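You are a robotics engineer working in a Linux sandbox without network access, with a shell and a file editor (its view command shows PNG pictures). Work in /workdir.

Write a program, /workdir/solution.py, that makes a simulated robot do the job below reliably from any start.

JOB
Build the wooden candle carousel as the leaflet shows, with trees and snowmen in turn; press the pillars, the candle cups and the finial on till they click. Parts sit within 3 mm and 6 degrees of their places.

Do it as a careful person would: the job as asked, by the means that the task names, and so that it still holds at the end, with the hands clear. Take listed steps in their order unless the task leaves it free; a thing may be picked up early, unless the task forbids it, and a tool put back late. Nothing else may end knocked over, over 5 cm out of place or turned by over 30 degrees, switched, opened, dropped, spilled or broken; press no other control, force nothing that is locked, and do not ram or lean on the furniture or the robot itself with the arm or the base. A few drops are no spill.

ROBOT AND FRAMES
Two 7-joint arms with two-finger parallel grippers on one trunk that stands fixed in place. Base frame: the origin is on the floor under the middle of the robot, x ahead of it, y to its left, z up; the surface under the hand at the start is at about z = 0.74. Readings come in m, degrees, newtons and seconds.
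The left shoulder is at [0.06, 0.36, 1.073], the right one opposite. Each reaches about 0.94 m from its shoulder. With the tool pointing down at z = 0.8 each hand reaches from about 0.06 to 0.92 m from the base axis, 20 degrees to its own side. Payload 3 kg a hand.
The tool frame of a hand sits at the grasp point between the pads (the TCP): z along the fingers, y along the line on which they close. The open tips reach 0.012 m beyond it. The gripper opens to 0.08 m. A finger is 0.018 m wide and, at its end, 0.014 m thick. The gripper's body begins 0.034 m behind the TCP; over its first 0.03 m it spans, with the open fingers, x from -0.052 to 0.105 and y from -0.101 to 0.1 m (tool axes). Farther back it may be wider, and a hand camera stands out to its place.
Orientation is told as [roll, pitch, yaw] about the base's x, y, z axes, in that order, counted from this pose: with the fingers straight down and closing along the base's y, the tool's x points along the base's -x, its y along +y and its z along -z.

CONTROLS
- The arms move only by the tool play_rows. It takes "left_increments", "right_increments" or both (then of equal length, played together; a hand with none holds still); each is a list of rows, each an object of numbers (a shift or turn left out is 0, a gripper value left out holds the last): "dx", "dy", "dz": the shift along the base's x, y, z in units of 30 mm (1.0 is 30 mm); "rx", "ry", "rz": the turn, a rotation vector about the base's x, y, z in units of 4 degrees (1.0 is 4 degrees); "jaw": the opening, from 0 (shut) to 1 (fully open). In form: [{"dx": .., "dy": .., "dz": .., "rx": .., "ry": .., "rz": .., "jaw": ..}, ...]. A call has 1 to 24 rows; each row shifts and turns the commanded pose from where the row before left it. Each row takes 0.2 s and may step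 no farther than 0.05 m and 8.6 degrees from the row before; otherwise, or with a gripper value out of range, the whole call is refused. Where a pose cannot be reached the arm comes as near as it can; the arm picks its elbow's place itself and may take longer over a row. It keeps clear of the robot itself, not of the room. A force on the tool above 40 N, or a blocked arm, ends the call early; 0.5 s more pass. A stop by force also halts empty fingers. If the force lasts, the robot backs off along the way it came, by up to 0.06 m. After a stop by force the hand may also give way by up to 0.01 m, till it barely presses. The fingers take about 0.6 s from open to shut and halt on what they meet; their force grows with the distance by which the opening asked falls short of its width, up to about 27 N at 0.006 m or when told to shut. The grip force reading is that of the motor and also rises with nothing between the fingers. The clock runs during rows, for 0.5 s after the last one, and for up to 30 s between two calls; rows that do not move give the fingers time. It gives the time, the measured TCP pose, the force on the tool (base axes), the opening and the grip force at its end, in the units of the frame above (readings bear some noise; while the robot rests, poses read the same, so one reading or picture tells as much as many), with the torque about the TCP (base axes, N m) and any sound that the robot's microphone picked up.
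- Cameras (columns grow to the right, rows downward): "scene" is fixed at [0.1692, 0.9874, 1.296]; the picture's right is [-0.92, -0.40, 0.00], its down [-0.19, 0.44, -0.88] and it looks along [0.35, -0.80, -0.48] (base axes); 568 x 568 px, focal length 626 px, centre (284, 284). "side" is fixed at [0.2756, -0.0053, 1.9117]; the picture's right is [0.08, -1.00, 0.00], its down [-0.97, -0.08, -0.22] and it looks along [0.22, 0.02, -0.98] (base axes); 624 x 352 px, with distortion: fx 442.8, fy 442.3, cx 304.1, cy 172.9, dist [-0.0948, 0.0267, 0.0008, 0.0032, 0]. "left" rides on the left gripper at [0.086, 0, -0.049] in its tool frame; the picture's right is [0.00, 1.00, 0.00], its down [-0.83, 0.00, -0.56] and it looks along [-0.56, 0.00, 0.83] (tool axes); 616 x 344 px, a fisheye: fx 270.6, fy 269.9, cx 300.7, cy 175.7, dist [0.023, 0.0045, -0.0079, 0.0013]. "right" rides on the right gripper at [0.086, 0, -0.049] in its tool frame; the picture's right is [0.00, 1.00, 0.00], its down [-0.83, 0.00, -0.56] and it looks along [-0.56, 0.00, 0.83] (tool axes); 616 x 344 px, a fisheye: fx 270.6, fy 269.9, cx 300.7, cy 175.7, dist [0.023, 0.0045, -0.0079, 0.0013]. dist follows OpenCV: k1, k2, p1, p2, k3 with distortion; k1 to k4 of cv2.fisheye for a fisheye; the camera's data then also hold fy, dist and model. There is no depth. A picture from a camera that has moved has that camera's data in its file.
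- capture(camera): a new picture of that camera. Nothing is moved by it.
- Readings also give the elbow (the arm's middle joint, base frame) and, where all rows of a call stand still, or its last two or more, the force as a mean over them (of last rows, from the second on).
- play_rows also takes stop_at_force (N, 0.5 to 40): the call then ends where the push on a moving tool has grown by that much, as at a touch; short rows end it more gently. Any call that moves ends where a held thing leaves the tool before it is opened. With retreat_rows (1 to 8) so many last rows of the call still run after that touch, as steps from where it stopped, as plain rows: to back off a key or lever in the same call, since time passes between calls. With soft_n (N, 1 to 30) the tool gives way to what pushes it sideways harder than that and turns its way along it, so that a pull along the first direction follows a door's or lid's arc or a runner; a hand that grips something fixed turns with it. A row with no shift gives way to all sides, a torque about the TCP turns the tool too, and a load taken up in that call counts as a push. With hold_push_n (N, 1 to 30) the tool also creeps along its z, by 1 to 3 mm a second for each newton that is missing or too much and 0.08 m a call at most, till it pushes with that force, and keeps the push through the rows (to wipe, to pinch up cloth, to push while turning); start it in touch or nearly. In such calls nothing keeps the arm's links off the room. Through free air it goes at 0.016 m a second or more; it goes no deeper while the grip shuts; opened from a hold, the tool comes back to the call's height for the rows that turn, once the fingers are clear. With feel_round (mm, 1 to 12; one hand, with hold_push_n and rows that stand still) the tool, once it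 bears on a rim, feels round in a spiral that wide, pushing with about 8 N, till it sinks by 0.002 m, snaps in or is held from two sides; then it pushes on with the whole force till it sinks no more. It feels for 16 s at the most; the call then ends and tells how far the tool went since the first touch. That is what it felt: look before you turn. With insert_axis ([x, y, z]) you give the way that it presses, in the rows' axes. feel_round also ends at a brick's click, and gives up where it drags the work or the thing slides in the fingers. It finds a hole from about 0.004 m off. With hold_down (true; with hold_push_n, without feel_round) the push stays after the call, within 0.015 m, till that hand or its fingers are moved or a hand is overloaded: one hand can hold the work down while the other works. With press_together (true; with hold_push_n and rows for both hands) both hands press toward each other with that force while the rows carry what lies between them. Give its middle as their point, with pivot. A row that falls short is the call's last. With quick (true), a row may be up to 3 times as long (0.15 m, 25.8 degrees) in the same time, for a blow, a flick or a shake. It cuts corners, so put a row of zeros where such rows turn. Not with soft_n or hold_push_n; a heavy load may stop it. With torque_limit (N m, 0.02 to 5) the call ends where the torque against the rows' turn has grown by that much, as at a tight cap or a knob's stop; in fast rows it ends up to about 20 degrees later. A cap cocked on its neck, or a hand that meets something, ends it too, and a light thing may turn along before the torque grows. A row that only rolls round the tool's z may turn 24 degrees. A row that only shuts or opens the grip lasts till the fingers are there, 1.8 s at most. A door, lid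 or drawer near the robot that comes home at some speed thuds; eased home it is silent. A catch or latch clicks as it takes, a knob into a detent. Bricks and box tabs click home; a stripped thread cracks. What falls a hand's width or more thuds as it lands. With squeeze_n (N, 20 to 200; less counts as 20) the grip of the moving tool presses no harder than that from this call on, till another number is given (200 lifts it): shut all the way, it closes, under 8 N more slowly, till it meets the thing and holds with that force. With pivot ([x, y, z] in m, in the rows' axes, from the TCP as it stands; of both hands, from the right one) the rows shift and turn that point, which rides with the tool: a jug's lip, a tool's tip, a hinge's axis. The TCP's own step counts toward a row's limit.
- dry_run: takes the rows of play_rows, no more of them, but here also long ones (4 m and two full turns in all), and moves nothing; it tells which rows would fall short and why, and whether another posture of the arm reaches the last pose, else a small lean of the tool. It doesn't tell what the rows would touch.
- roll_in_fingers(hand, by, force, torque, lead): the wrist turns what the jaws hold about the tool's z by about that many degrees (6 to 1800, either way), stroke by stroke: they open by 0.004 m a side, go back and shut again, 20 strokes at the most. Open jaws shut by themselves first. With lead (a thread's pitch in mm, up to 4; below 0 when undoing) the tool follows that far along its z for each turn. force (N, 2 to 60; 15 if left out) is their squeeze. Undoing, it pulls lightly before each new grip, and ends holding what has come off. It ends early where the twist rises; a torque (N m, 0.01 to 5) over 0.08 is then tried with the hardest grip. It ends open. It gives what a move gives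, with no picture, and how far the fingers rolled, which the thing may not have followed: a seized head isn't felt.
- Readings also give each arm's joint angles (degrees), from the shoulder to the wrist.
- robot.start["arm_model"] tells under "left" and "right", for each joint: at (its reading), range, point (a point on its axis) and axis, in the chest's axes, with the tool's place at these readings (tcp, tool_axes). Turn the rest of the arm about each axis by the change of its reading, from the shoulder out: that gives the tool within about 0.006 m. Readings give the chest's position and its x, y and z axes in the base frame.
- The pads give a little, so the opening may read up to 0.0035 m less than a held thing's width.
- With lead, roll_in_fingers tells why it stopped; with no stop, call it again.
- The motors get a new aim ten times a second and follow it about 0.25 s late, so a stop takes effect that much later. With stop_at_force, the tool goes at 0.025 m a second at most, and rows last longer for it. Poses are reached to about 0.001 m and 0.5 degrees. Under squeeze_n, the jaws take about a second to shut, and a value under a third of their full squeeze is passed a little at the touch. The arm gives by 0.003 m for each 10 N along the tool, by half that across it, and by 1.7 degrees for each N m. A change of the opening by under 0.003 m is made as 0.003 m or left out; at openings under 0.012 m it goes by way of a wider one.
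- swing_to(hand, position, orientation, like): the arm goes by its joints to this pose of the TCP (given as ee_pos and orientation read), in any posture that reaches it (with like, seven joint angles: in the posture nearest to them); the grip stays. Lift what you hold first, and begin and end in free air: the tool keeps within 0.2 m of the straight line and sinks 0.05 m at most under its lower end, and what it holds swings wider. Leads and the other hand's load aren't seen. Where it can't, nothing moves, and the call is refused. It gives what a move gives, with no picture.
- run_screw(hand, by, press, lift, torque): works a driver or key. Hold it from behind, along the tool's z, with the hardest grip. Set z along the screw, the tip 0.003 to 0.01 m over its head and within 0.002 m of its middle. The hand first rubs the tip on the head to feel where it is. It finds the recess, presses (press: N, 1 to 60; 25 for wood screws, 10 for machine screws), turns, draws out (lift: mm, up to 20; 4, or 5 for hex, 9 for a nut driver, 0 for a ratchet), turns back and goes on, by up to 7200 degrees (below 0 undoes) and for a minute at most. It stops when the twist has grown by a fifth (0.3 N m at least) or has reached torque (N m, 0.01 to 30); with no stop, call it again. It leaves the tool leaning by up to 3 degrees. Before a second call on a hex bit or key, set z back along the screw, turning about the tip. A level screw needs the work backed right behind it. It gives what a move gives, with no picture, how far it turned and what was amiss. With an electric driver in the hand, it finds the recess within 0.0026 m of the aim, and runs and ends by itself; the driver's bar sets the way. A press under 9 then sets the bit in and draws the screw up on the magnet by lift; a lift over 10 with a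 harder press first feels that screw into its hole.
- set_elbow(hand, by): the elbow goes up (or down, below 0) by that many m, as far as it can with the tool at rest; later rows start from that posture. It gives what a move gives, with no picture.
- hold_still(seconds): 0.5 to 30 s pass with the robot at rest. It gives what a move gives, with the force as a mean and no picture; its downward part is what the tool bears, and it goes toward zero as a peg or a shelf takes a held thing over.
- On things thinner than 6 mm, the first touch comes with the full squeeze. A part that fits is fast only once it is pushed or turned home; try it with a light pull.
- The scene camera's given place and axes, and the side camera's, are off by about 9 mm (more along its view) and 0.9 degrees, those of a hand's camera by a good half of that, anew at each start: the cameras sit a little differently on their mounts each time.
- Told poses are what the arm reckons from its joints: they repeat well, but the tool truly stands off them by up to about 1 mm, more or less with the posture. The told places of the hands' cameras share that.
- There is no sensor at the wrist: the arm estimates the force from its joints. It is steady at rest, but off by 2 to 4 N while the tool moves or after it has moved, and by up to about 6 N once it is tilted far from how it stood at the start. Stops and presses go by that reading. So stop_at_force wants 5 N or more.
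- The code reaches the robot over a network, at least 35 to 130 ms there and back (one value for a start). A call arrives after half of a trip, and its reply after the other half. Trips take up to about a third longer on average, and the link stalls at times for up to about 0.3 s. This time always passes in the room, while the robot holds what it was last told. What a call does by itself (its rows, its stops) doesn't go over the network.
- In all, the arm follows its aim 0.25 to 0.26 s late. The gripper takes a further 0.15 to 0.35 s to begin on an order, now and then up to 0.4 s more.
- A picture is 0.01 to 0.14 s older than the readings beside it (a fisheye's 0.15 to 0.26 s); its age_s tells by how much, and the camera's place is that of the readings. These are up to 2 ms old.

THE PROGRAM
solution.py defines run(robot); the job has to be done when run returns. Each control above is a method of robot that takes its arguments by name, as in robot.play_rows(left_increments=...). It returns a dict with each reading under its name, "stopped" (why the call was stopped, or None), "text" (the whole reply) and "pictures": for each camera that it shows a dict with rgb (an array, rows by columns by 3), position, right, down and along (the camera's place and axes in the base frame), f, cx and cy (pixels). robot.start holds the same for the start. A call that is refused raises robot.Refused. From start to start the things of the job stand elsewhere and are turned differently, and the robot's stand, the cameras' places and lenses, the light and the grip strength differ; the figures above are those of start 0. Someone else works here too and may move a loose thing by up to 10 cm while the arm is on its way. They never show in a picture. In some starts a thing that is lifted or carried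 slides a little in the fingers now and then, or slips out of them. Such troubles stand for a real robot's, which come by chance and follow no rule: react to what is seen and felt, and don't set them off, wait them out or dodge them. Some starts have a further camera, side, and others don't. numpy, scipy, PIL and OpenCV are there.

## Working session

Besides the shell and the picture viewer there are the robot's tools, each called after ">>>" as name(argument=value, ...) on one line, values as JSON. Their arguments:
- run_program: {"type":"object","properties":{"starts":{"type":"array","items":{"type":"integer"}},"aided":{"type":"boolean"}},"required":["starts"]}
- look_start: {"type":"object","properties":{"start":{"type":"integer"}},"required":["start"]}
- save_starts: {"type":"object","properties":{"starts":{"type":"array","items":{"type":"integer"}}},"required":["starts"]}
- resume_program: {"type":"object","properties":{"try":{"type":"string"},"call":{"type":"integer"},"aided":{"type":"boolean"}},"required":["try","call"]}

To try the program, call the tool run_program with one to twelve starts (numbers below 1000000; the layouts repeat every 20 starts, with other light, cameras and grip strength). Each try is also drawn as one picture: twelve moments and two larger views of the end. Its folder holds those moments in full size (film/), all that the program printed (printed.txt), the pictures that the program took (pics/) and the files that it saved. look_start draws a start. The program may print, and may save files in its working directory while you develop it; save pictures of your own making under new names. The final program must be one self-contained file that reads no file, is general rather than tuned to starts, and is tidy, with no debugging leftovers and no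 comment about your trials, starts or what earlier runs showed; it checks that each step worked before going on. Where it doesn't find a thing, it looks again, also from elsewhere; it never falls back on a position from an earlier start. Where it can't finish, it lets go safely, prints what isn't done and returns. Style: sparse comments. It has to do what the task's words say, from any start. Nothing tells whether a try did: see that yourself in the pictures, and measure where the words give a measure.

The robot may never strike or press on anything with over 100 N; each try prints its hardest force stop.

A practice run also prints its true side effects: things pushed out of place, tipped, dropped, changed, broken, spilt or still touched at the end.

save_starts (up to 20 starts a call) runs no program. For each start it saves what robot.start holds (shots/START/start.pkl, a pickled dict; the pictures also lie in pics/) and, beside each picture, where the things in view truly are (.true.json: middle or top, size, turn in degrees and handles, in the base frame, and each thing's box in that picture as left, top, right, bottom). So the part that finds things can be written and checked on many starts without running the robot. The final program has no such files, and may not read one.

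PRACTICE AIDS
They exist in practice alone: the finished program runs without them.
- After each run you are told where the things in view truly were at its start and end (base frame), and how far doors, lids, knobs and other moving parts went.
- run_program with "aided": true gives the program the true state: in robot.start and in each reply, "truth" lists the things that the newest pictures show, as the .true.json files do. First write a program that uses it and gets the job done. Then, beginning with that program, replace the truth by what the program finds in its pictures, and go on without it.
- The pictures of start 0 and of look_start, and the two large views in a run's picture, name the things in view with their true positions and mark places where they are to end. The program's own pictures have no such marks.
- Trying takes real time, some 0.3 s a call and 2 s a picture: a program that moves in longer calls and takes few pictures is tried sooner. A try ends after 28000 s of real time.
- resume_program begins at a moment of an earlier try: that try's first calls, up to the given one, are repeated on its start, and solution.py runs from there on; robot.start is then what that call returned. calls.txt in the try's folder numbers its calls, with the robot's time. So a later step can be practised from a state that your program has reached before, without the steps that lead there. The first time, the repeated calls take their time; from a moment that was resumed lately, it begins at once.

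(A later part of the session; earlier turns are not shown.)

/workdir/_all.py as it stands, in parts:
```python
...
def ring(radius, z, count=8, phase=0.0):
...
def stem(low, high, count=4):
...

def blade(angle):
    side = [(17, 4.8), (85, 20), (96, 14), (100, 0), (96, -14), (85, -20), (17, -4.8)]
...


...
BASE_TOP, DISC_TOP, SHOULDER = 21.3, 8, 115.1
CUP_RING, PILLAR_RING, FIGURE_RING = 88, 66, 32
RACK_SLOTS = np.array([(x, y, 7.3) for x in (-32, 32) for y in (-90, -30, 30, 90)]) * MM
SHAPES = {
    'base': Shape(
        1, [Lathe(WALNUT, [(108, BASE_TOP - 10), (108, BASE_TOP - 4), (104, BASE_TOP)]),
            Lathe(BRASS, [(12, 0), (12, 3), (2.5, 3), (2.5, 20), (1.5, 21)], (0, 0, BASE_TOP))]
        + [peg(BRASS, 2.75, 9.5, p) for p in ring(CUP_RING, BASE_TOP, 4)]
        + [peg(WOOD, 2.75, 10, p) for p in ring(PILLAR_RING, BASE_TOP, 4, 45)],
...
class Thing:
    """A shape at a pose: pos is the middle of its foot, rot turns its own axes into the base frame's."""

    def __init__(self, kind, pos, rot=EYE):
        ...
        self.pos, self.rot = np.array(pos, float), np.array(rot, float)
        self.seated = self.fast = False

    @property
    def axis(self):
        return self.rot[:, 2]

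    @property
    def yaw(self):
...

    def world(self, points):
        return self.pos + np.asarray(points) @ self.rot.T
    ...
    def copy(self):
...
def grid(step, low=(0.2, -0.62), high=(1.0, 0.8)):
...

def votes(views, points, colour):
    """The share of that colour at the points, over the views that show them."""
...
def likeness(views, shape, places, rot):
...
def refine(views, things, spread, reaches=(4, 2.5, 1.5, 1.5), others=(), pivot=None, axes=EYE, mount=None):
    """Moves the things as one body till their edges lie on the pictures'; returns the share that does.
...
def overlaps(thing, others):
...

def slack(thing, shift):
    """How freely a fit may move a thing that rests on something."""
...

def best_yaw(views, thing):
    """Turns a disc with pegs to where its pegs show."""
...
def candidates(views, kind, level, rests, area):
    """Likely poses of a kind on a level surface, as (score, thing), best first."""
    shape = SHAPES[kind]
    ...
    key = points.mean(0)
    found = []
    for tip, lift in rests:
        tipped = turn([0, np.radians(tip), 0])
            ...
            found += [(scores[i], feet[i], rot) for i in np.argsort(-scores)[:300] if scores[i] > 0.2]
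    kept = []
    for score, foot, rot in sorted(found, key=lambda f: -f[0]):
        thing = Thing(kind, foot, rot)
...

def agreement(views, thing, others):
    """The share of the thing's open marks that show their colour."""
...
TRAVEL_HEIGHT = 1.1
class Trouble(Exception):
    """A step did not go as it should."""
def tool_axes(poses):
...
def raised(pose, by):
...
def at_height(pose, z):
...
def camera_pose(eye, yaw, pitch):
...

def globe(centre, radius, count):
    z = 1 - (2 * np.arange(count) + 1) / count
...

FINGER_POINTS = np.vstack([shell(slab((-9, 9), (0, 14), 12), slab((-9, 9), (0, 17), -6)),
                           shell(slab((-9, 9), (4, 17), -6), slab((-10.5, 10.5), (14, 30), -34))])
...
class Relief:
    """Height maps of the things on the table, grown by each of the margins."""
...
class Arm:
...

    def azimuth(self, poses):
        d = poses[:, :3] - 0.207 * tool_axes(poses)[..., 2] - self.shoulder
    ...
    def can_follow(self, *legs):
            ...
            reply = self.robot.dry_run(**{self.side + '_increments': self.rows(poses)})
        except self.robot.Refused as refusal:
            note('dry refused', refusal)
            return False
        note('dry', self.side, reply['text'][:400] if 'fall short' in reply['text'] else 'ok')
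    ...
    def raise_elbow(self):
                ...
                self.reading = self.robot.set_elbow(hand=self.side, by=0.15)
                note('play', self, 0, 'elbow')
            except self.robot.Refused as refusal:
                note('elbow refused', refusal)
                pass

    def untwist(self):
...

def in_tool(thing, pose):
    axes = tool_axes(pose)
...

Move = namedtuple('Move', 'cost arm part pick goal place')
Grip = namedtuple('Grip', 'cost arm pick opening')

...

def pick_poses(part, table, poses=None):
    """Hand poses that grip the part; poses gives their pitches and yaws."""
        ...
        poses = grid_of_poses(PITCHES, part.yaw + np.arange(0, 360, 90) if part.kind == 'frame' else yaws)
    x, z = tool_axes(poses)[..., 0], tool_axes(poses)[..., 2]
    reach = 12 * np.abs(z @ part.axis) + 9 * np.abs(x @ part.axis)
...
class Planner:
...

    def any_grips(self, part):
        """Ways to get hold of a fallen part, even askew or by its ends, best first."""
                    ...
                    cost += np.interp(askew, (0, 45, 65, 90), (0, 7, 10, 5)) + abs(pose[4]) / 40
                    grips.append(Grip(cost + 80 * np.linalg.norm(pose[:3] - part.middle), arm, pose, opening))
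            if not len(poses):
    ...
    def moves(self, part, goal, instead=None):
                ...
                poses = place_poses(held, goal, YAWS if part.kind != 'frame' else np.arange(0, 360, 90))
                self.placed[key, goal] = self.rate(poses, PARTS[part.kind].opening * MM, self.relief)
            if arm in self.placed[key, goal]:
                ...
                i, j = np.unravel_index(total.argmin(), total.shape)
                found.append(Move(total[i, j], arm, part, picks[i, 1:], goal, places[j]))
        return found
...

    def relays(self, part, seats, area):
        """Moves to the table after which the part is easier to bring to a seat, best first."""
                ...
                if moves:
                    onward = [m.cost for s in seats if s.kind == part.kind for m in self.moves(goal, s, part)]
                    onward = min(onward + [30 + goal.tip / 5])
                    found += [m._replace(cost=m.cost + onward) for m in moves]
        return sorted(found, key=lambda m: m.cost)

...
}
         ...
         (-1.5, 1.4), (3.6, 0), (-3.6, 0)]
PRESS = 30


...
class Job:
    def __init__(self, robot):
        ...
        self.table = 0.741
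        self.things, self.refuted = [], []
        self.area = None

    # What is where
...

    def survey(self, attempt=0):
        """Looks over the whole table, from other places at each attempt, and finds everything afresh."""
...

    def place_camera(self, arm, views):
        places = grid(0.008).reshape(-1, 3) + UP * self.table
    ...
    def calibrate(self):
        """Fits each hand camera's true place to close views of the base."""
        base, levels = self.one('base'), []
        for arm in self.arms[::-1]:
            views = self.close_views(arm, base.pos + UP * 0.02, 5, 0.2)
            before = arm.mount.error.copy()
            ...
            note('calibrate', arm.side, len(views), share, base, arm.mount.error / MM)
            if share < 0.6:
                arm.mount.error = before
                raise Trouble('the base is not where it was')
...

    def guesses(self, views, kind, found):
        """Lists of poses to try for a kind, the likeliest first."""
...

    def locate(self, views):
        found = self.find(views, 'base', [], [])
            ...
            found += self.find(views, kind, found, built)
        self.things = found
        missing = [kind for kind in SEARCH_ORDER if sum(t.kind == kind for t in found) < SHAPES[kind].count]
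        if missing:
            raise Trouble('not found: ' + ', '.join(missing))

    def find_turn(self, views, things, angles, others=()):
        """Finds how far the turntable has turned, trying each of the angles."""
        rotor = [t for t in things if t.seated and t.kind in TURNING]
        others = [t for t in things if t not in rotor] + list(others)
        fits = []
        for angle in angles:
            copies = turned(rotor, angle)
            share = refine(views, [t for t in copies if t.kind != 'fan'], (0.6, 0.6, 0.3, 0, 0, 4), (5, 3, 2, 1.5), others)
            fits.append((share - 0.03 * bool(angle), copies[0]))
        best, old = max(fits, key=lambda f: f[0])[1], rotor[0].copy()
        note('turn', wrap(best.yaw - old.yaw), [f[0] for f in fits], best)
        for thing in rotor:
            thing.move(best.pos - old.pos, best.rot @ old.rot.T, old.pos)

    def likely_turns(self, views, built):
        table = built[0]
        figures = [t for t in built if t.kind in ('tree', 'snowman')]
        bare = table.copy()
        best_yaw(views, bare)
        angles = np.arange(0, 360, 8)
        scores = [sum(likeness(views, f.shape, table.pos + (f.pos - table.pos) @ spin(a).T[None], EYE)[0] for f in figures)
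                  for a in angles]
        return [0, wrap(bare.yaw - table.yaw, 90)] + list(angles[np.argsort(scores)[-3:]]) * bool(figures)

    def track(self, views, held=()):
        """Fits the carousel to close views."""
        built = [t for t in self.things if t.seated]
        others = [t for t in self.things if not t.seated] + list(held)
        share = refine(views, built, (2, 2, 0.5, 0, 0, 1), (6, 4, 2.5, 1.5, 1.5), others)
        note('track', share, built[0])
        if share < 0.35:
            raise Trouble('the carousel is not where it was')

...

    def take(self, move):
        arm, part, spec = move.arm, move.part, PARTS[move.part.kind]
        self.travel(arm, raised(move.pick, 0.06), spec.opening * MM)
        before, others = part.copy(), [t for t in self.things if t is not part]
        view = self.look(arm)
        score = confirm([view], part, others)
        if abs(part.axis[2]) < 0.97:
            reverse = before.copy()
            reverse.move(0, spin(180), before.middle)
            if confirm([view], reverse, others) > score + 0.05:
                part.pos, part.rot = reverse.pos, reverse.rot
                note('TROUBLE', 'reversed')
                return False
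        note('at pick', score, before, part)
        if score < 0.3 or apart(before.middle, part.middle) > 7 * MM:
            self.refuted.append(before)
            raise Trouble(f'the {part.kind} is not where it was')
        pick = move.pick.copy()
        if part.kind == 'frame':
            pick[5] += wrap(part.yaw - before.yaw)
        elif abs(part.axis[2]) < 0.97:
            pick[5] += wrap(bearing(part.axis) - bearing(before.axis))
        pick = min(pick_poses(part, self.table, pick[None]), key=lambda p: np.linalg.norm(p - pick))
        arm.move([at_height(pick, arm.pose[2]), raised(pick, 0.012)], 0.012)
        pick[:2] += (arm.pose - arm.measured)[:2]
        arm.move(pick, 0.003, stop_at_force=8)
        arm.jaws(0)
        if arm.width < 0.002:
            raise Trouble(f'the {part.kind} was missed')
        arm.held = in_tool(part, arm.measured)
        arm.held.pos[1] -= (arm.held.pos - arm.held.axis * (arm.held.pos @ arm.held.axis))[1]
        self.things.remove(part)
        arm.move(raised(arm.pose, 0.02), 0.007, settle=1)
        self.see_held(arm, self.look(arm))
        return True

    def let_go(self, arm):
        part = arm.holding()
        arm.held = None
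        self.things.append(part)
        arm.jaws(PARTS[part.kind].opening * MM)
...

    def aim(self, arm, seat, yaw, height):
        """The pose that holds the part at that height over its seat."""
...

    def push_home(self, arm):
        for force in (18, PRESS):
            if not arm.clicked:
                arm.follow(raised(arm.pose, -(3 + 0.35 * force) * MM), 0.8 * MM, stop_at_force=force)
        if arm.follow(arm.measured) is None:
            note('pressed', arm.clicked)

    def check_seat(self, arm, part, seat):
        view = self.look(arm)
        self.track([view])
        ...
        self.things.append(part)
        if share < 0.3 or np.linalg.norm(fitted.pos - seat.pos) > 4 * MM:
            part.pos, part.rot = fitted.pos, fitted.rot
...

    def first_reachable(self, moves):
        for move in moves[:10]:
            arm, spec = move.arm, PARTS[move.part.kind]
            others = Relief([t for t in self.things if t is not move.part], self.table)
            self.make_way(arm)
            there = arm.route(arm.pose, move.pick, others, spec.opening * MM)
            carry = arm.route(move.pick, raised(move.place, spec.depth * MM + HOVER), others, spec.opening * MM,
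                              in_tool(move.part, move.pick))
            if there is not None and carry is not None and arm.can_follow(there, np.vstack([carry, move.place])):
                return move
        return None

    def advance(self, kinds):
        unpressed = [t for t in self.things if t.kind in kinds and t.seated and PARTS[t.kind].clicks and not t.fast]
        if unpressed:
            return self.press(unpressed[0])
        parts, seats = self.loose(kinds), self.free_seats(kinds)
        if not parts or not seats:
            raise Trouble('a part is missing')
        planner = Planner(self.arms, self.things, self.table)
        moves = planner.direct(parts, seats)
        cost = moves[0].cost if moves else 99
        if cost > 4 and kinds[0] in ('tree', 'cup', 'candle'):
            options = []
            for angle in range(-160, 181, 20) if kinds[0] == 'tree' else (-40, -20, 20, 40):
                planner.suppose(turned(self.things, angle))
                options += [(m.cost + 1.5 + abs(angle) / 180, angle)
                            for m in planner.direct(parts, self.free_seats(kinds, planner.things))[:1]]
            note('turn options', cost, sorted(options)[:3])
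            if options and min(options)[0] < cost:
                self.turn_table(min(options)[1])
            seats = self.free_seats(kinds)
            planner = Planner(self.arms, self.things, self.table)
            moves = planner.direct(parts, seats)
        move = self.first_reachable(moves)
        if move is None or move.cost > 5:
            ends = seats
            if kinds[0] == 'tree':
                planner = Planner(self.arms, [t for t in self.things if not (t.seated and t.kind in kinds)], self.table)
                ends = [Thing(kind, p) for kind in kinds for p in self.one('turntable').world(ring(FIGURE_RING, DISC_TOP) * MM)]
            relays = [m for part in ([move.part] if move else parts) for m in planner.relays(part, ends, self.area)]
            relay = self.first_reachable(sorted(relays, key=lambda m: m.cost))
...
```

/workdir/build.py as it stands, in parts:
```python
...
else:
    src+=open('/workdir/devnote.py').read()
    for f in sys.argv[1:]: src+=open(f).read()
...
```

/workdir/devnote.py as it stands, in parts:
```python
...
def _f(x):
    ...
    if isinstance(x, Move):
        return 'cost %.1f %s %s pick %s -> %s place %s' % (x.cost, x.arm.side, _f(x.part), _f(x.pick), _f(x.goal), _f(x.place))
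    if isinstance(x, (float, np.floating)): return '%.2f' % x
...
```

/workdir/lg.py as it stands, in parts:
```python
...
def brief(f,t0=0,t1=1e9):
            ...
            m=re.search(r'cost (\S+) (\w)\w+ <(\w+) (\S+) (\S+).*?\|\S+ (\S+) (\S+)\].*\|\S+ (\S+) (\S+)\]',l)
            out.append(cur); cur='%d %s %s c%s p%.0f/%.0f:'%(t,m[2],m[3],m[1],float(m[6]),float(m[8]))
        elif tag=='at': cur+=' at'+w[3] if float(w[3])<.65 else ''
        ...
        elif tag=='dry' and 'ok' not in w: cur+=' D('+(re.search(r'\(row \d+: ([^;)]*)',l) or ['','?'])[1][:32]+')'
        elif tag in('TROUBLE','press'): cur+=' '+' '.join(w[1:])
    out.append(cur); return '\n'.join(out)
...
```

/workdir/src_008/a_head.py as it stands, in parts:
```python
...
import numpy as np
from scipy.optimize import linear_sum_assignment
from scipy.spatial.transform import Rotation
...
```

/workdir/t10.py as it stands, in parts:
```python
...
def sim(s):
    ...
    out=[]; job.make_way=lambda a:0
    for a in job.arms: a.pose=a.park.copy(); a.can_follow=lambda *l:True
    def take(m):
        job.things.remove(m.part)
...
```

View /workdir/v/a.jpg

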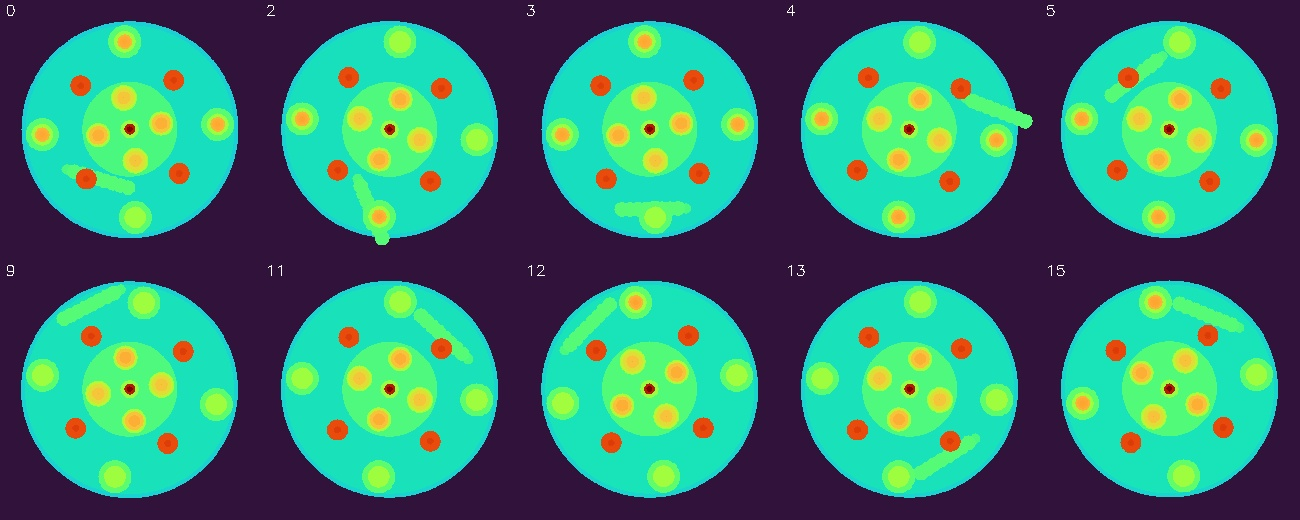

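```bash
cd /workdir && python3 - <<'E'
def sub(f,a,b,n=1):
    s=open(f).read(); assert s.count(a)>=1,(f,a); assert n==0 or s.count(a)==n,(f,a,s.count(a)); open(f,'w').write(s.replace(a,b))
def between(f,a,b,new):
    s=open(f).read(); i=s.index(a); j=s.index(b,i+1) if b else len(s); open(f,'w').write(s[:i]+new+s[j:])
S,V,A,P,J=['src/'+x+'.py' for x in('b_shapes','c_vision','d_arm','e_plan','f_job')]
sub(S,"        self.seated = self.fast = False\n","        self.seated = self.fast = self.sure = False\n")
sub(S,"    def world(self, points):",'''    @property
    def upright(self):
        return self.axis[2] > 0.9999

    def world(self, points):''')
between(V,"def slack(","def best_yaw(","")
between(V,"    kept = []\n    for score, foot, rot","def agreement(",'''    return distinct(kind, found)


def tumbled(views, kind, relief, area):
    """Likely poses of a kind at any angle, on top of or against the things of the relief, best first."""
    shape = SHAPES[kind]
    cell = 6 * MM if shape.radius > 0.04 else 4 * MM
    space = grid(cell, *area)[:, :, None] + UP * (relief.table + cell * np.arange(42))[:, None]
    free = space[..., 2] > relief.heights(space, 2)
    volumes = {c: np.pad(votes(views, space, c) * free, 1) for c in {mark[0] for mark in shape.marks}}
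    colour, _, points = shape.marks[0]
    strength = volumes[colour][1:-1, 1:-1, 1:-1]
    if shape.radius > 0.04:
        strength = uniform_filter(strength, 5) * free
    spots = space.reshape(-1, 3)[np.argsort(-strength.ravel())[:2500]]
    found = []
    for axis, twist in itertools.product(unit(globe((0, 0, 0), 1, 260)), range(0, shape.period or 1, 15)):
        rot = spin(bearing(axis)) @ turn([0, np.arccos(axis[2]), 0]) @ spin(twist)
        feet, scores = spots - rot @ points.mean(0), 0
        for c, weight, marks in shape.marks:
            cells = np.round((feet[:, None] + marks @ rot.T - space[0, 0, 0]) / cell + 1).astype(int)
            scores += weight * volumes[c].ravel()[np.ravel_multi_index(cells.T, volumes[c].shape, 'clip')].mean(0)
        found += [(scores[i], feet[i], rot) for i in np.argsort(-scores)[:12] if scores[i] > 0.15]
    return distinct(kind, found)


def distinct(kind, found):
    """The best few of (score, foot, turn) that differ from each other, as things."""
    shape, kept = SHAPES[kind], []
    front = 0 if kind == 'rack' else 2
    for _, foot, rot in sorted(found, key=lambda f: -f[0]):
        thing = Thing(kind, foot, rot)
        if all(apart(thing.middle, k.middle) > min(1.3 * shape.radius, 0.04) or rot[:, front] @ k.rot[:, front] < 0.7
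               for k in kept):
            kept.append(thing)
            if len(kept) >= 6 + 2 * shape.count:
                break
    return kept


def confirm(views, thing, others, shift=3):
    """Fits the thing to the pictures; returns how well edges and colours then agree (0 to 1)."""
    wide = thing.shape.radius > 0.04 or shift > 3 and not thing.upright
    reaches = (7, 4, 2.5, 1.5, 1.5) if wide else (4, 2.5, 1.5, 1.5)
    if thing.kind in ('base', 'turntable') and thing.upright and shift > 3:
        refine(views, [thing], (shift, shift, 0.7, 0, 0, 0), reaches[:3], others)
        best_yaw(views, thing)
    slack = (0.7, 0, 0, 3 * bool(thing.shape.period)) if thing.upright else (shift / 3, shift, shift, 8)
    share = refine(views, [thing], (shift, shift, *slack), reaches, others, thing.middle)
    return share * agreement(views, thing, others)


''')
sub(V,'on a level surface, as (score, thing), best first.','on a level surface, best first.')
sub('src/a_head.py',"from scipy.optimize","from scipy.ndimage import uniform_filter\nfrom scipy.optimize")
# globe belongs with the shapes
s=open(A).read(); i=s.index("def globe("); j=s.index("FINGER_POINTS = "); g=s[i:j]; open(A,'w').write(s[:i]+s[j:]); sub(S,"def blade(",g+"def blade(")
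sub(A,'''                note('play', self, 0, 'elbow')
            except self.robot.Refused as refusal:
                note('elbow refused', refusal)
                pass
''','''                note('play', self, 0, 'elbow')
            except self.robot.Refused:
                return
            self.pose = self.measured
''')
sub(A,"except self.robot.Refused as refusal:\n            note('swing refused', refusal)\n","except self.robot.Refused:\n")
sub(A,"except self.robot.Refused as refusal:\n            note('dry refused', refusal)\n","except self.robot.Refused:\n")
sub(A,"    def azimuth(self, poses):",'''    @property
    def push(self):
        return self.reading[self.side + '_ft_force'][2]

    def azimuth(self, poses):''')
sub(P,"'cost arm part pick goal place')\nGrip = namedtuple('Grip', 'cost arm pick opening')","'cost arm part pick opening goal place')")
sub(P,"grips.append(Grip(cost + 80 * np.linalg.norm(pose[:3] - part.middle), arm, pose, opening))","cost += 80 * np.linalg.norm(pose[:3] - part.middle)\n                    grips.append(Move(cost, arm, part, pose, opening, None, None))")
sub(P,"        found = []\n        for (arm, key), (held, picks)","        found, opening = [], PARTS[part.kind].opening * MM\n        for (arm, key), (held, picks)")
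sub(P,"self.rate(poses, PARTS[part.kind].opening * MM, self.relief)","self.rate(poses, opening, self.relief)")
sub(P,"picks[i, 1:], goal, places[j])","picks[i, 1:], opening, goal, places[j])")
between(P,"def pick_poses(","    x, z = tool_axes(poses)[..., 0]",'''def pick_poses(part, table):
    """Hand poses that grip the part."""
    spec = PARTS[part.kind]
    yaws = YAWS if abs(part.axis[2]) > 0.97 else bearing(part.axis) + np.array([0, 180])
    poses = grid_of_poses(PITCHES, part.yaw + np.arange(0, 360, 90) if part.kind == 'frame' else yaws)
''')

sub(J,"        self.things, self.refuted = [], []\n","        self.things, self.refuted = [], []\n        self.overviews = {}\n")
between(J,"    def survey(","    def place_camera(",'''    def survey(self, attempt):
        """Looks over the whole table, from other places at each attempt, and finds everything afresh."""
        shift = heading(140 * attempt) * 0.04 * bool(attempt)
        for arm in sorted(self.arms, key=lambda a: -apart(a.pose, a.park)):
            self.overviews[arm] = []
            for x, y, yaw, pitch in OUTLOOKS[arm.side]:
                self.travel(arm, camera_pose(shift * (x > 0.4, 1, 0) + (x, y, 1.15), yaw, pitch), 0.08)
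                self.overviews[arm].append(self.look(arm))
            if not arm.mount.known:
                self.place_camera(arm, self.overviews[arm])
        self.locate(sum(self.overviews.values(), []))
        if self.area is None:
            self.calibrate()
        self.make_sure()

''')
sub(J,"views = self.close_views(arm, base.pos + UP * 0.02, 5, 0.2)","views = self.overviews[arm] + self.close_views(arm, base.pos + UP * 0.02, 5, 0.2)")
sub(J,"true place to close views of the base","true place to far and close views of the base")
sub(J,"if share < 0.6:\n                arm.mount.error = before","if share < 0.7:\n                arm.mount.error = before")
between(J,"    def guesses(","    def locate(",'''    def guesses(self, views, kind, others, chosen):
        """Lists of new poses to try for a kind, the likeliest first."""
        if kind in ('pillar', 'candle'):
            around = grid(2 * MM, (-0.012, -0.012), (0.013, 0.013)).reshape(-1, 3)
            yield [Thing(kind, slot + around[likeness(views, SHAPES[kind], slot + around, EYE).argmax()])
                   for t in others if t.kind == 'rack' for slot in t.world(RACK_SLOTS)]
        rests = PARTS[kind].rests if kind in PARTS else []
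        for rest in (rests, [(0, 0)]) if kind == 'finial' else ([(0, 0)], rests):
            yield [t for t in candidates(views, kind, self.table, rest, WHOLE_TABLE) if not overlaps(t, others)]
        relief = Relief(others + [t for score, t in chosen if score > 0.5], self.table)
        for t in others if kind in PARTS else ():
            if t.shape.radius > 0.04 and t.kind != 'leaflet' and (t.kind == 'base' or not t.seated):
                yield tumbled(views, kind, relief, square(t.pos, t.shape.radius + SHAPES[kind].height / 2 + 0.02))

    def doubts(self, thing):
        return sum(t.kind == thing.kind and apart(t.middle, thing.middle) < 0.008 and t.axis @ thing.axis > 0.9
                   for t in self.refuted)

    def find(self, views, kind, found, built):
        pool, chosen, count = [], [], SHAPES[kind].count
        others = found + [t for t in built if t.kind != kind and t not in found]
        for seat in [t for t in built if t.kind == kind] + (seats_on(found, kind) if kind in PARTS else []):
            fitted = seat.copy()
            score = confirm(views, fitted, others, 2)
            if seat.seated or score > 0.5 and apart(fitted.pos, seat.pos) < 2.5 * MM:
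                pool.append((score + 0.3 * seat.seated + seat.fast + 0.1, seat))
                seat.seated = seat.sure = True
        for old in self.loose([kind]) if kind != 'base' else self.things[:1]:
            thing = old.copy()
            score = confirm(views, thing, others, 4)
            thing.sure = old.sure and score > 0.4 and apart(thing.middle, old.middle) < 5 * MM
            pool.append((score + 0.15 * (thing.sure - self.doubts(thing)), thing))
        for guesses in itertools.chain([[]], self.guesses(views, kind, others, chosen)):
            for thing in guesses:
                score = confirm(views, thing, others, 5) - 0.15 * self.doubts(thing)
                thing.sure = thing.upright and score > 0.5
                pool.append((score, thing))
            chosen.clear()
            for score, thing in sorted(pool, key=lambda p: -p[0]):
                if len(chosen) < count and not any(clashes(thing, t) for _, t in chosen):
                    chosen.append((score, thing))
            if len(chosen) == count and chosen[-1][0] > (0.8 if kind == 'finial' else 0.55):
                break
        note('found', kind, [x for c in chosen for x in c])
        return [thing for score, thing in chosen if score > 0.25]

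''')
between(J,"        self.things = found\n","    def find_turn(",'''        self.things = found

    def missing(self):
        return [kind for kind in SEARCH_ORDER if sum(t.kind == kind for t in self.things) < SHAPES[kind].count]

    def make_sure(self):
        """Looks closely at the parts that lie or show badly, and for those that are missing."""
        for thing in [t for t in self.loose(PARTS) if not t.sure]:
            if not self.examine(thing.kind, thing.middle, thing.shape.height / 2 + thing.shape.radius + 0.02, thing):
                self.refuted.append(thing)
        for place in [t for t in self.things if t.kind in ('base', 'rack')]:
            for kind in [kind for kind in self.missing() if kind in PARTS][:2]:
                self.examine(kind, place.pos + UP * 0.03, 0.16)
        if self.missing():
            raise Trouble('not found: ' + ', '.join(self.missing()))

    def examine(self, kind, target, size, guess=None):
        """Searches close views of a place for a part, however it lies."""
        arm = min(self.arms, key=lambda a: apart(a.shoulder, target))
        views = self.close_views(arm, target, 5 if size > 0.1 else 4, max(0.2, 1.6 * size))
        if len(views) < 3:
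            views += sum(self.overviews.values(), [])
        others, area = [t for t in self.things if t is not guess], square(target, size)
        guesses = [t for rests in ([(0, 0)], PARTS[kind].rests) for t in candidates(views, kind, self.table, rests, area)[:6]
                   if not overlaps(t, others)] + [guess.copy()] if guess else []
        guesses += tumbled(views, kind, Relief(others, self.table), area)[:8]
        rated = [(confirm(views, t, others, 5) + 0.05 * t.upright - 0.1 * self.doubts(t), t) for t in guesses]
        rated = [(score, t) for score, t in rated if not any(clashes(t, other) for other in others if other.kind == kind)]
        score, thing = max(rated, key=lambda r: r[0], default=(0, None))
        note('examined', len(views), guess, [x for r in sorted(rated, key=lambda r: -r[0])[:3] for x in r])
        self.things = others
        if score > 0.35:
            thing.sure = True
            self.things.append(thing)
        return score > 0.35

''')
sub(V,"def votes(",'''def square(centre, size):
    return centre[:2] - size, centre[:2] + size


def votes(''')
sub(V,"def best_yaw(",'''def clashes(a, b):
    """Whether two poses of a kind can only be one and the same thing."""
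    cores = [t.world(stem(0.2, 0.8, 9) * t.shape.height) for t in (a, b)]
    return np.linalg.norm(cores[0][:, None] - cores[1], axis=2).min() < 1.2 * a.shape.radius


def best_yaw(''')
between(J,"    def take(","    def aim(",'''    def take(self, move):
        arm, part = move.arm, move.part
        self.travel(arm, raised(move.pick, 0.06), move.opening)
        before = part.copy()
        score = confirm([self.look(arm)], part, [t for t in self.things if t is not part])
        note('at pick', score, before, part)
        if score < 0.3 or apart(before.middle, part.middle) > 7 * MM:
            self.refuted.append(before)
            part.sure = False
            raise Trouble(f'the {part.kind} is not where it was')
        pick, angle = move.pick.copy(), 0
        if part.kind == 'frame':
            angle = wrap(part.yaw - before.yaw)
        elif abs(part.axis[2]) < 0.9:
            angle = wrap(bearing(part.axis) - bearing(before.axis))
        pick[:3] = part.middle + spin(angle) @ (pick[:3] - before.middle)
        pick[2] = pick[2] if part.upright else move.pick[2]
        pick[5] += angle
        arm.move([at_height(pick, arm.pose[2]), raised(pick, 0.012)], 0.012, stop_at_force=None)
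        pick[:2] += (arm.pose - arm.measured)[:2]
        part.sure = False
        arm.move(pick, 0.003, stop_at_force=8)
        arm.jaws(0)
        if arm.width < 0.002:
            raise Trouble(f'the {part.kind} was missed')
        arm.held = squared_up(in_tool(part, arm.measured))
        self.things.remove(part)
        arm.move(raised(arm.pose, 0.02), 0.007, settle=1)
        self.see_held(arm, self.look(arm))

    def let_go(self, arm):
        part = arm.holding()
        if part.tip < 10:
            part.rot = spin(part.yaw)
        arm.held = None
        self.things.append(part)
        arm.jaws(max(PARTS[part.kind].opening * MM, arm.width + 0.008))
        arm.move(raised(arm.pose, 0.06), 0.015, settle=1)
        return part

    def set_down(self, arm, goal, place):
        poses = place_poses(arm.held, goal, [place[5]])
        poses[:, 5] = place[5] + wrap(poses[:, 5] - place[5])
        place = poses[np.abs(poses[:, 5] - place[5]).argmin()]
        self.travel(arm, raised(place, 0.025), pace=0.03)
        arm.follow(raised(place, -0.001), 0.002, stop_at_force=6)
        self.let_go(arm)

    def put_aside(self, arm):
        """Sets what the hand holds down on a free spot, upright if it can."""
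        planner, spec, options = Planner([arm], self.things, self.table), PARTS[arm.held.kind], []
        for spot in planner.free_spots(arm.held.kind, self.area, arm.pose, 6):
            for rest, yaw in [((0, 0), 0)] + list(itertools.product(spec.rests, range(0, 360, 45))):
                goal = resting(arm.held.kind, spot, self.table, rest, yaw)
                poses = place_poses(arm.held, goal)
                poses[:, 2] = np.maximum(poses[:, 2], self.table + 0.017)
                rated = planner.rate(poses, max(spec.opening * MM, arm.width + 0.008), planner.relief)
                options += [(cost + goal.tip / 20 + abs(pose[5] - arm.pose[5]) / 200, goal, pose)
                            for cost, pose in zip(*rated.get(arm, ((), ())))]
        if not options:
            raise Trouble(f'no place for the {arm.held.kind}')
        self.set_down(arm, *min(options, key=lambda o: o[0])[1:])

''')
sub(J,", 0.012, stop_at_force=None)",", 0.012)")
sub(A,"def in_tool(",'''def squared_up(held):
    """The held thing as the closing pads leave it: centred, and square to them unless held by its ends."""
    if abs(held.axis[1]) < 0.9:
        held.move(0, Rotation.align_vectors([held.axis * (1, 0, 1)], [held.axis])[0].as_matrix())
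        held.pos[1] = 0
    return held


def in_tool(''')
between(J,"    def push_home(","    def check_seat(",'''    def push_home(self, arm):
        rest = arm.push
        for force in PRESSES:
            if not arm.clicked:
                more = max(force - max(arm.push - min(rest, 3), 0), 5)
                arm.follow(raised(arm.pose, -(3 + 0.4 * more) * MM), 0.8 * MM, stop_at_force=more)
        arm.follow(at_height(arm.pose, arm.measured[2]))

''')
sub(J,"PRESS = 30\n","PRESSES = (18, 27, 34)\n")
sub(J,"if share < 0.3 or np.linalg.norm(fitted.pos - seat.pos) > 4 * MM:","if not arm.clicked and (share < 0.3 or np.linalg.norm(fitted.pos - seat.pos) > 4 * MM):")
between(J,"    def first_reachable(",None,'''    def first_reachable(self, moves):
        for move in moves[:10]:
            arm, others = move.arm, Relief([t for t in self.things if t is not move.part], self.table)
            self.make_way(arm)
            legs = [arm.route(arm.pose, move.pick, others, move.opening)]
            if move.goal:
                above = raised(move.place, PARTS[move.part.kind].depth * MM + HOVER)
                carry = arm.route(move.pick, above, others, move.opening, in_tool(move.part, move.pick))
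                legs.append(carry if carry is None else np.vstack([carry, move.place]))
            if all(leg is not None for leg in legs) and arm.can_follow(*legs):
                return move
        return None

    def make_room(self, kinds, parts):
        """Turns the turntable if that makes the next move much easier."""
        planner, options = Planner(self.arms, self.things, self.table), []
        cost = min([m.cost for m in planner.direct(parts, self.free_seats(kinds))[:1]] + [99])
        for angle in () if cost <= 4 else range(-160, 181, 20) if kinds[0] == 'tree' else (-40, -20, 20, 40):
            planner.suppose(turned(self.things, angle))
            options += [(m.cost + 1.5 + abs(angle) / 180, angle)
                        for m in planner.direct(parts, self.free_seats(kinds, planner.things))[:1]]
        if options and min(options)[0] < cost:
            note('turn options', cost, sorted(options)[:3])
            self.turn_table(min(options)[1])

    def best_move(self, kinds, parts, seats):
        """Straight to a seat if that is easy, else by way of the table."""
        planner = Planner(self.arms, self.things, self.table)
        move = self.first_reachable(planner.direct(parts, seats)) if seats else None
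        if seats and (move is None or move.cost > 5):
            if kinds[0] == 'tree':
                seats = [Thing(kind, p) for kind in kinds for p in self.one('turntable').world(ring(FIGURE_RING, DISC_TOP) * MM)]
            relays = [m for part in ([move.part] if move else parts) for m in planner.relays(part, seats, self.area)]
            relay = self.first_reachable(sorted(relays, key=lambda m: m.cost))
            if relay is not None and (move is None or relay.cost + 2.5 < move.cost):
                move = relay
        if move is None or not move.part.upright and planner.pinch(move) > 6:
            grips = [m for part in ([move.part] if move else parts) for m in planner.any_grips(part)]
            grip = self.first_reachable(sorted(grips, key=lambda m: m.cost)[::3])
            if grip is not None and (move is None or grip.cost < planner.pinch(move) + 1):
                move = grip
        return move

    def advance(self, kinds):
        unpressed = [t for t in self.things if t.kind in kinds and t.seated and PARTS[t.kind].clicks and not t.fast]
        strays = [t for t in self.loose(PARTS) if apart(t.middle, self.one('base').pos) < 0.12]
        if unpressed and not strays:
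            return self.press(unpressed[0])
        parts = [t for t in strays if t.kind in kinds] or strays or self.loose(kinds)
        if not parts or not self.free_seats(kinds) and not strays:
            raise Trouble('a part is missing')
        if not strays and kinds[0] in ('tree', 'cup', 'candle'):
            self.make_room(kinds, parts)
        seats = self.free_seats(kinds) if len(strays) < 2 and parts[0].kind in kinds else []
        move = self.best_move(kinds, parts, seats)
        if move is None:
            raise Trouble(f'no way to move the {parts[0].kind}')
        note('move', move)
        self.take(move)
        if move.goal is None:
            self.put_aside(move.arm)
        elif move.goal in seats:
            self.fit(move.arm, move.goal, move.place[5])
        else:
            self.set_down(move.arm, move.goal, move.place)

    def free_hand(self, arm):
        """Sets down whatever the hand still holds, and lifts the hand."""
        arm.pose = arm.measured
        if arm.held and arm.width > 0.002:
            arm.move(raised(arm.pose, 0.02), 0.005)
            self.put_aside(arm)
        arm.held = None
        if arm.width < 0.024:
            arm.jaws(0.03)
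        arm.follow(at_height(arm.pose, max(arm.pose[2], self.table + 0.26)), 0.02)

    def build(self):
        for arm in self.arms:
            arm.follow(at_height(arm.pose, max(arm.pose[2], TRAVEL_HEIGHT)))
        setbacks, in_a_row, lost = 0, 0, True
        while setbacks < 40 and in_a_row < 8:
            try:
                if lost:
                    for arm in self.arms:
                        self.free_hand(arm)
                    self.survey(in_a_row and in_a_row - 1)
                    lost = False
                kinds = next((kinds for kinds in STEPS if self.undone(kinds)), None)
                if kinds is None:
                    return
                note('state', self)
                left = self.undone(kinds)
                self.advance(kinds)
                if self.undone(kinds) < left:
                    in_a_row = 0
                else:
                    setbacks += 0.5
            except Trouble as trouble:
                print(f'{trouble}; looking again')
                note('TROUBLE', trouble)
                setbacks, in_a_row, lost = setbacks + 1, in_a_row + 1, True


def run(robot):
    job = Job(robot)
    note("job", job)
    job.build()
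    for arm in job.arms:
        try:
            job.free_hand(arm)
            job.park(arm)
        except Trouble as trouble:
            print(trouble)
    left = [' and '.join(kinds) for kinds in STEPS if job.undone(kinds)]
    print('Not done: ' + ', '.join(left) if left else 'The carousel is built.')
''')
sub(J,'''            if kinds[0] == 'tree':
                seats = [Thing(kind, p) for kind in kinds for p in self.one('turntable').world(ring(FIGURE_RING, DISC_TOP) * MM)]
            relays = [m for part in ([move.part] if move else parts) for m in planner.relays(part, seats, self.area)]
''','''            onward = planner
            if kinds[0] == 'tree':
                onward = Planner(self.arms, [t for t in self.things if not (t.seated and t.kind in kinds)], self.table)
                seats = [Thing(kind, p) for kind in kinds for p in self.one('turntable').world(ring(FIGURE_RING, DISC_TOP) * MM)]
            relays = [m for part in ([move.part] if move else parts) for m in planner.relays(part, seats, self.area, onward)]
''')
sub(P,"def relays(self, part, seats, area):","def relays(self, part, seats, area, onward):")
sub(P,'''                    onward = [m.cost for s in seats if s.kind == part.kind for m in self.moves(goal, s, part)]
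                    onward = min(onward + [30 + goal.tip / 5])
                    found += [m._replace(cost=m.cost + onward) for m in moves]
''','''                    costs = [m.cost for s in seats if s.kind == part.kind for m in onward.moves(goal, s, part)]
                    found += [m._replace(cost=m.cost + min(costs + [30 + goal.tip / 5])) for m in moves]
''')
sub(P,"    def any_grips(self, part):",'''    def pinch(self, move):
        """What the lack of room and reach costs at the move's pick."""
        return self.rate(move.pick[None], move.opening, self.without(move.part))[move.arm][0][0]

    def any_grips(self, part):''')
D='devnote.py'
sub(D,"_f(x.goal), _f(x.place))","_f(x.goal), _f(x.place) if x.goal else '[0 0 0|0 0 0] open %.0f' % (x.opening * 1000))")
E
sed -i 's/for a in job.arms: a.pose=a.park.copy(); a.can_follow=lambda \*l:True/for a in job.arms: a.pose=a.park.copy(); a.can_follow=lambda *l:True/' t10.py; python3 build.py && python3 t10.py 100 105 | cut -c1-900; cat t9.py
```

```text
1828 lines
100 35s turn l c0.0 p0 r16/16 e75/112 | tree r c0.4 p-36 r16/11 e67/114 | snow l c0.7 p-36 r16/11 e77/116 | turn -80 | tree l c0.6 p-36 r16/11 e50/99 | RELAY snow r c2.5 p0 r11/16 e73/53 | turn -80 | snow l c1.0 p-33 r16/7 e96/103 | pill r c0.0 p-8 r16/16 e67/79 | pill l c0.0 p-8 r16/16 e59/59 | pill r c0.0 p-8 r16/16 e61/54 | pill r c0.1 p-8 r16/16 e72/101 | cup l c0.4 p-16 r16/16 e105/75 | cup l c0.9 p-16 r16/16 e54/48 | cup l c1.3 p-8 r16/11 e66/32 | cup r c2.9 p-8 r11/7 e38/40 | cand l c0.4 p-8 r16/11 e63/54 | cand r c0.4 p-8 r16/11 e59/90 | cand r c0.8 p-24 r16/16 e73/58 | cand l c1.1 p-8 r16/11 e68/38 | fram l c1.3 p-16 r16/7 e79/139 | fan l c1.1 p16 r16/11 e55/149 | fini l c5.4 p-44 r16/11 e52/99
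105 32s turn l c0.0 p0 r16/16 e94/73 | snow r c0.8 p-36 r11/11 e80/66 | tree l c2.2 p-33 r7/7 e82/93 | turn -100 | snow l c1.0 p-33 r16/7 e80/87 | RELAY tree l c2.0 p-8 r11/16 e60/74 | turn -100 | tree l c1.1 p-33 r16/7 e77/79 | pill r c0.0 p-8 r16/16 e73/102 | pill r c0.0 p-8 r16/16 e75/75 | pill l c0.1 p-8 r16/16 e87/53 | pill r c0.0 p-8 r16/16 e68/76 | cup l c0.4 p-16 r16/16 e56/67 | cup r c0.6 p-16 r16/16 e54/49 | cup l c1.0 p-24 r16/16 e65/52 | cup r c1.3 p-16 r11/16 e69/47 | cand l c0.4 p-8 r16/11 e53/74 | cand r c0.4 p-8 r16/11 e58/67 | cand r c0.6 p-8 r16/11 e52/68 | cand l c0.9 p-16 r16/16 e60/43 | fram l c1.5 p-16 r16/7 e57/102 | fan l c1.1 p16 r16/11 e64/136 | fini l c0.4 p53 r11/16 e56/61
from dev import *
import t3
W={}
for s in map(int,sys.argv[1:]):
    job=Job(Fake(s%20)); vs=t3.views(s); t0=time.time(); print('==',s)
    try: job.locate(vs)
    except Trouble as e: print('TROUBLE',e)
    print('%.1fs'%(time.time()-t0))
    pickle.dump([(t.kind,t.pos,t.rot,t.seated,t.fast) for t in job.things],open(f'world{s}.pkl','wb'))
```

```bash
cd /workdir && for r in 008_start100 007_start104; do n=$(grep -n "left the tool" runs/$r/log.txt | head -1 | cut -d: -f1); sed -n "$((n-12)),${n}p" runs/$r/log.txt | grep -E "move|play" | cut -c1-190; done; for r in runs/00[78]*; do echo $r $(grep -E " slid " $r/log.txt | awk '{gsub(/[\[\]]/,""); if ($4*$4+$6*$6>4 || $8*$8>16) printf "%s(%s,%s,%s) ", $1,$4,$6,$8}'); done
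```

```text
326.9 move cost 2.4 right <snowman 685.6 -231.3 741.2 tip0.0 0.0> pick [685.6 -231.3 777.2|0.0 0.0 36.0] -> <snowman 500.0 220.0 740.9 tip0.0 0.0> place [500.0 220.0 776.9|0.0 0.0 36.0]
332.3   play r 23  [685.8 -230.4 836.8|0.0 0.1 36.3] F [1.60 0.00 -2.10] w37.8 q [-2 35 14 107 -13 40 -16]   
333.3   play r 0 elbow [685.7 -230.4 836.9|0.0 0.1 36.3] F [1.80 0.10 -1.70] w37.8 q [-2 35 14 107 -13 40 -16]   [right hand out of reach, approached as far as the arm can]
335.5   play r 7  [686.6 -229.3 787.4|0.0 0.1 36.4] F [0.40 -0.10 1.20] w37.8 q [-1 41 13 105 -14 36 -15]   
337.5   play r 7 {'stop_at_force': 8} [684.7 -230.0 776.1|0.0 0.1 36.4] F [-0.60 -0.40 0.70] w37.8 q [0 42 12 105 -15 35 -15]   
338.8   play r 1  [684.7 -230.0 776.1|0.1 0.1 36.4] F [-0.50 -0.40 0.70] w19.6 q [0 42 12 105 -15 35 -15]   
340.6   play r 6  [685.0 -230.9 796.2|0.1 0.1 36.3] F [0.20 -0.90 -1.60] w19.3 q [-1 40 13 106 -14 36 -16]   
341.8   play r 0 elbow [685.0 -230.8 796.1|0.0 0.1 36.3] F [0.20 -0.60 -1.40] w19.3 q [-1 40 13 106 -14 36 -16]   [right hand out of reach, approached as far as the arm can]
346.7   play r 24  [499.8 221.7 797.2|0.0 -0.1 36.3] F [1.10 -1.90 -0.80] w0.0 q [42 54 15 79 -16 49 25] stopped in row 23 (right hand): the held thing left the tool; the comm  
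runs/007_start104
runs/007_start109
runs/008_start100 518.1(-3.43,-4.37,0.08) 998.9(-3.31,-4.47,-0.12)
runs/008_start101 519.3(2.43,-1.41,2.87) 599.7(2.62,-1.30,1.78) 702.0(-3.83,1.22,-4.14)
runs/008_start102
runs/008_start103
runs/008_start104 612.8(2.93,-1.22,2.61) 735.7(-3.83,1.64,-3.08) 947.5(-1.08,1.70,0.04)
runs/008_start105 949.8(-1.96,1.27,-1.49)sed: invalid option -- '1'
Usage: sed [OPTION]... {script-only-if-no-other-script} [input-file]...

  -n, --quiet, --silent
                 suppress automatic printing of pattern space
      --debug
                 annotate program execution
  -e script, --expression=script
                 add the script to the commands to be executed
  -f script-file, --file=script-file
                 add the contents of script-file to the commands to be executed
  --follow-symlinks
                 follow symlinks when processing in place
  -i[SUFFIX], --in-place[=SUFFIX]
                 edit files in place (makes backup if SUFFIX supplied)
  -l N, --line-length=N
                 specify the desired line-wrap length for the 'l' command
  --posix
                 disable all GNU extensions.
  -E, -r, --regexp-extended
                 use extended regular expressions in the script
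                 (for portability use POSIX -E).
  -s, --separate
                 consider files as separate rather than as a single,
                 continuous long stream.
      --sandbox
                 operate in sandbox mode (disable e/r/w commands).
  -u, --unbuffered
                 load minimal amounts of data from the input files and flush
                 the output buffers more often
  -z, --null-data
                 separate lines by NUL characters
      --help     display this help and exit
      --version  output version information and exit

If no -e, --expression, -f, or --file option is given, then the first
non-option argument is taken as the sed script to interpret.  All
remaining arguments are names of input files; if no input files are
specified, then the standard input is read.

GNU sed home page: <https://www.gnu.org/software/sed/>.
General help using GNU software: <https://www.gnu.org/gethelp/>.
```

```bash
cd /workdir && python3 lg.py 007_start104 | cut -c1-250; grep -n -m1 -B14 TROUBLE runs/007_start104/log.txt | grep -E "move|play|TROUBLE|held" | cut -c1-200
```

```text
007_start104
 #1
119 l turntable c0.0 p0/0: #21 P-0.6 C0.9 [-0.4 -0.3 -1.2] 0.3
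150 l snowman c0.6 p-36/-36: #26 turn4.62 turn-3.74 P0.7 C0.9 [0.1 0.3 1.1] 0.0
179 l tree c1.2 p-33/-33: #31 turn4 turn16 P10.1 P10.1 P10.3 P10.0 P10.2 P10.6 P10.0 P10.1 P0.4 C0.8 [-1.7 0.3 1.3] 0.3
238 r tree c0.6 p-36/-36: #36 t.64 turn8 turn-16 P0.5 C0.8 [0.2 -0.1 0.8] 0.3 turn8 D(the arm would meet the other arm)+
293 r snowman c0.6 p-33/-33: #43
320 l snowman c3.1 p-33/-33: #45 turn8 turn4 P0.4 C0.9 [0.3 0.2 0.6] 0.0
361 r pillar c0.0 p-8/-8: #50 TROUBLE the right arm stopped: out of reach turn352 TROUBLE no way to move the tree TROUBLE no way to move the tree TROUBLE no way to move the tree TROUBLE no way to move the tree
293-361.4 move cost 0.0 right <pillar 640.2 -249.2 748.6 tip0.0 0.0> pick [640.2 -249.2 856.6|0.0 -8.0 108.0] -> <pillar 656.8 83.4 763.0 tip0.0 0.0> place [656.8 83.4 871.0|0.0 -8.0 108.0]
294-368.2   play l 24  [418.4 658.6 1099.2|-0.1 0.2 -0.6] F [0.30 0.10 -1.20] w37.0 q [-16 -16 -22 131 -7 65 -35]   
295-373.2   play r 22  [642.2 -249.1 916.9|0.0 -8.3 107.8] F [0.00 -0.40 2.90] w34.4 q [132 -37 -119 115 -31 51 -79]   
298-375.5   play r 7  [643.6 -249.9 869.3|0.0 -8.3 107.8] F [0.40 0.00 1.90] w34.4 q [137 -41 -125 115 -35 46 -77]   
299-377.5   play r 7 {'stop_at_force': 8} [641.4 -249.5 857.1|0.0 -8.3 107.8] F [0.90 0.00 1.90] w34.4 q [137 -42 -126 115 -36 45 -76]   
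300-378.7   play r 1  [640.9 -250.0 857.2|0.0 -8.3 107.8] F [1.40 0.00 2.00] w18.6 q [137 -42 -126 116 -36 45 -76]   
301-380.5   play r 6  [640.5 -250.0 877.3|0.0 -8.3 107.8] F [0.10 -0.40 0.70] w18.6 q [135 -40 -123 116 -35 47 -77]   
303-380.5 held pillar 0.81 <pillar 640.5 -249.9 769.2 tip0.0 -68.2> <pillar 640.9 -249.8 769.0 tip0.2 10.4> 0.83 <pillar 640.8 -249.8 768.9 tip0.3 -2.2>
304-384.0   play r 19  [739.0 -27.7 901.2|0.2 -8.3 107.7] F [-0.30 -1.30 1.20] w18.6 q [164 -88 -89 67 -82 88 -57]   [right hand out of reach, approached as far as the arm can]
305:384.0 TROUBLE the right arm stopped: out of reach
```

```bash
cd /workdir && cat > drops.py <<'E'


# test harness: lets parts fall on the way to their seats
_fit, _go = Job.fit, Job.go
_D = {'armed': False, 'rng': None, 'last': None, 'n': 0}
def _fit2(self, arm, seat, yaw):
    if _D['rng'] is None:
        _D['rng'] = np.random.default_rng(int(arm.robot.start['pictures']['scene']['rgb'].sum()) % 100000)
        _D['from'] = _D['rng'].choice(DROP_FROM)
    step = next(i for i, kinds in enumerate(STEPS) if seat.kind in kinds)
    key = (seat.kind, self.undone(STEPS[step]))
    _D['armed'] = key != _D['last'] and step >= _D['from'] and _D['n'] < DROP_MAX and _D['rng'].random() < DROP_P[step]
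    if _D['armed']:
        _D['last'] = key
        _D['n'] += 1
    return _fit(self, arm, seat, yaw)
def _go2(self, arm, pose, jaw=None, pace=0.04):
    if not (arm.held and _D['armed']):
        return _go(self, arm, pose, jaw, pace)
    _D['armed'] = False
    route = arm.route(arm.pose, pose, Relief(self.things, self.table), arm.width, arm.held)
    marks = arm.spaced(route, pace)
    k = min(int(len(marks) * _D['rng'].uniform(0.45, 1.1)), len(marks) - 1)
    rows = arm.rows(marks[:k + 1]) + [{'dx': 0.0}] * (k == len(marks) - 1) * 3
    rows[max(len(rows) - 4, 0)]['jaw'] = min((arm.width + 0.016) / 0.08, 1)
    cut = max(len(rows) - 12, 0)
    for first in range(0, cut, 24):
        arm.play(rows[first:min(first + 24, cut)])
    arm.play(rows[cut:])
    arm.pose = marks[k]
    arm.jaws(0)
    note('TROUBLE', 'DROP', arm.held.kind, 'r%.0f' % (1000 * apart(arm.holding().pos, self.one('base').pos)), 'h%.0f' % (1000 * (arm.holding().pos[2] - self.table)))
    raise Trouble('dropped')
Job.fit, Job.go = _fit2, _go2
E
cat > dropcfg.py <<'E'

DROP_FROM, DROP_MAX = (0, 1, 2, 3, 4), 4
DROP_P = (0.3, 0.5, 0.4, 0.4, 0.4, 0.4, 0.4, 0.5)
E
python3 - <<'E'
s=open('/workdir/lg.py').read()
s=s.replace("        elif tag in('TROUBLE','press'): cur+=' '+' '.join(w[1:])","""        elif tag=='examined': cur+='\\n   ex %s %s'%(w[2],re.sub(r'(\\d)\\.\\d\\b',r'\\1',re.sub(r'<\\w+ ','<',' '.join(w[3:])))[:125])
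        elif tag in('TROUBLE','press'): cur+=' '+' '.join(w[1:]).replace('TROUBLE','!!')[:70]""")
s=s.replace("float(m[6]),float(m[8]))","float(m[6]),float(m[8]))+(' GRIP'+w[-1] if 'open' in w else '')")
open('/workdir/lg.py','w').write(s)
E
python3 build.py drops.py dropcfg.py
```

```text
1865 lines
```

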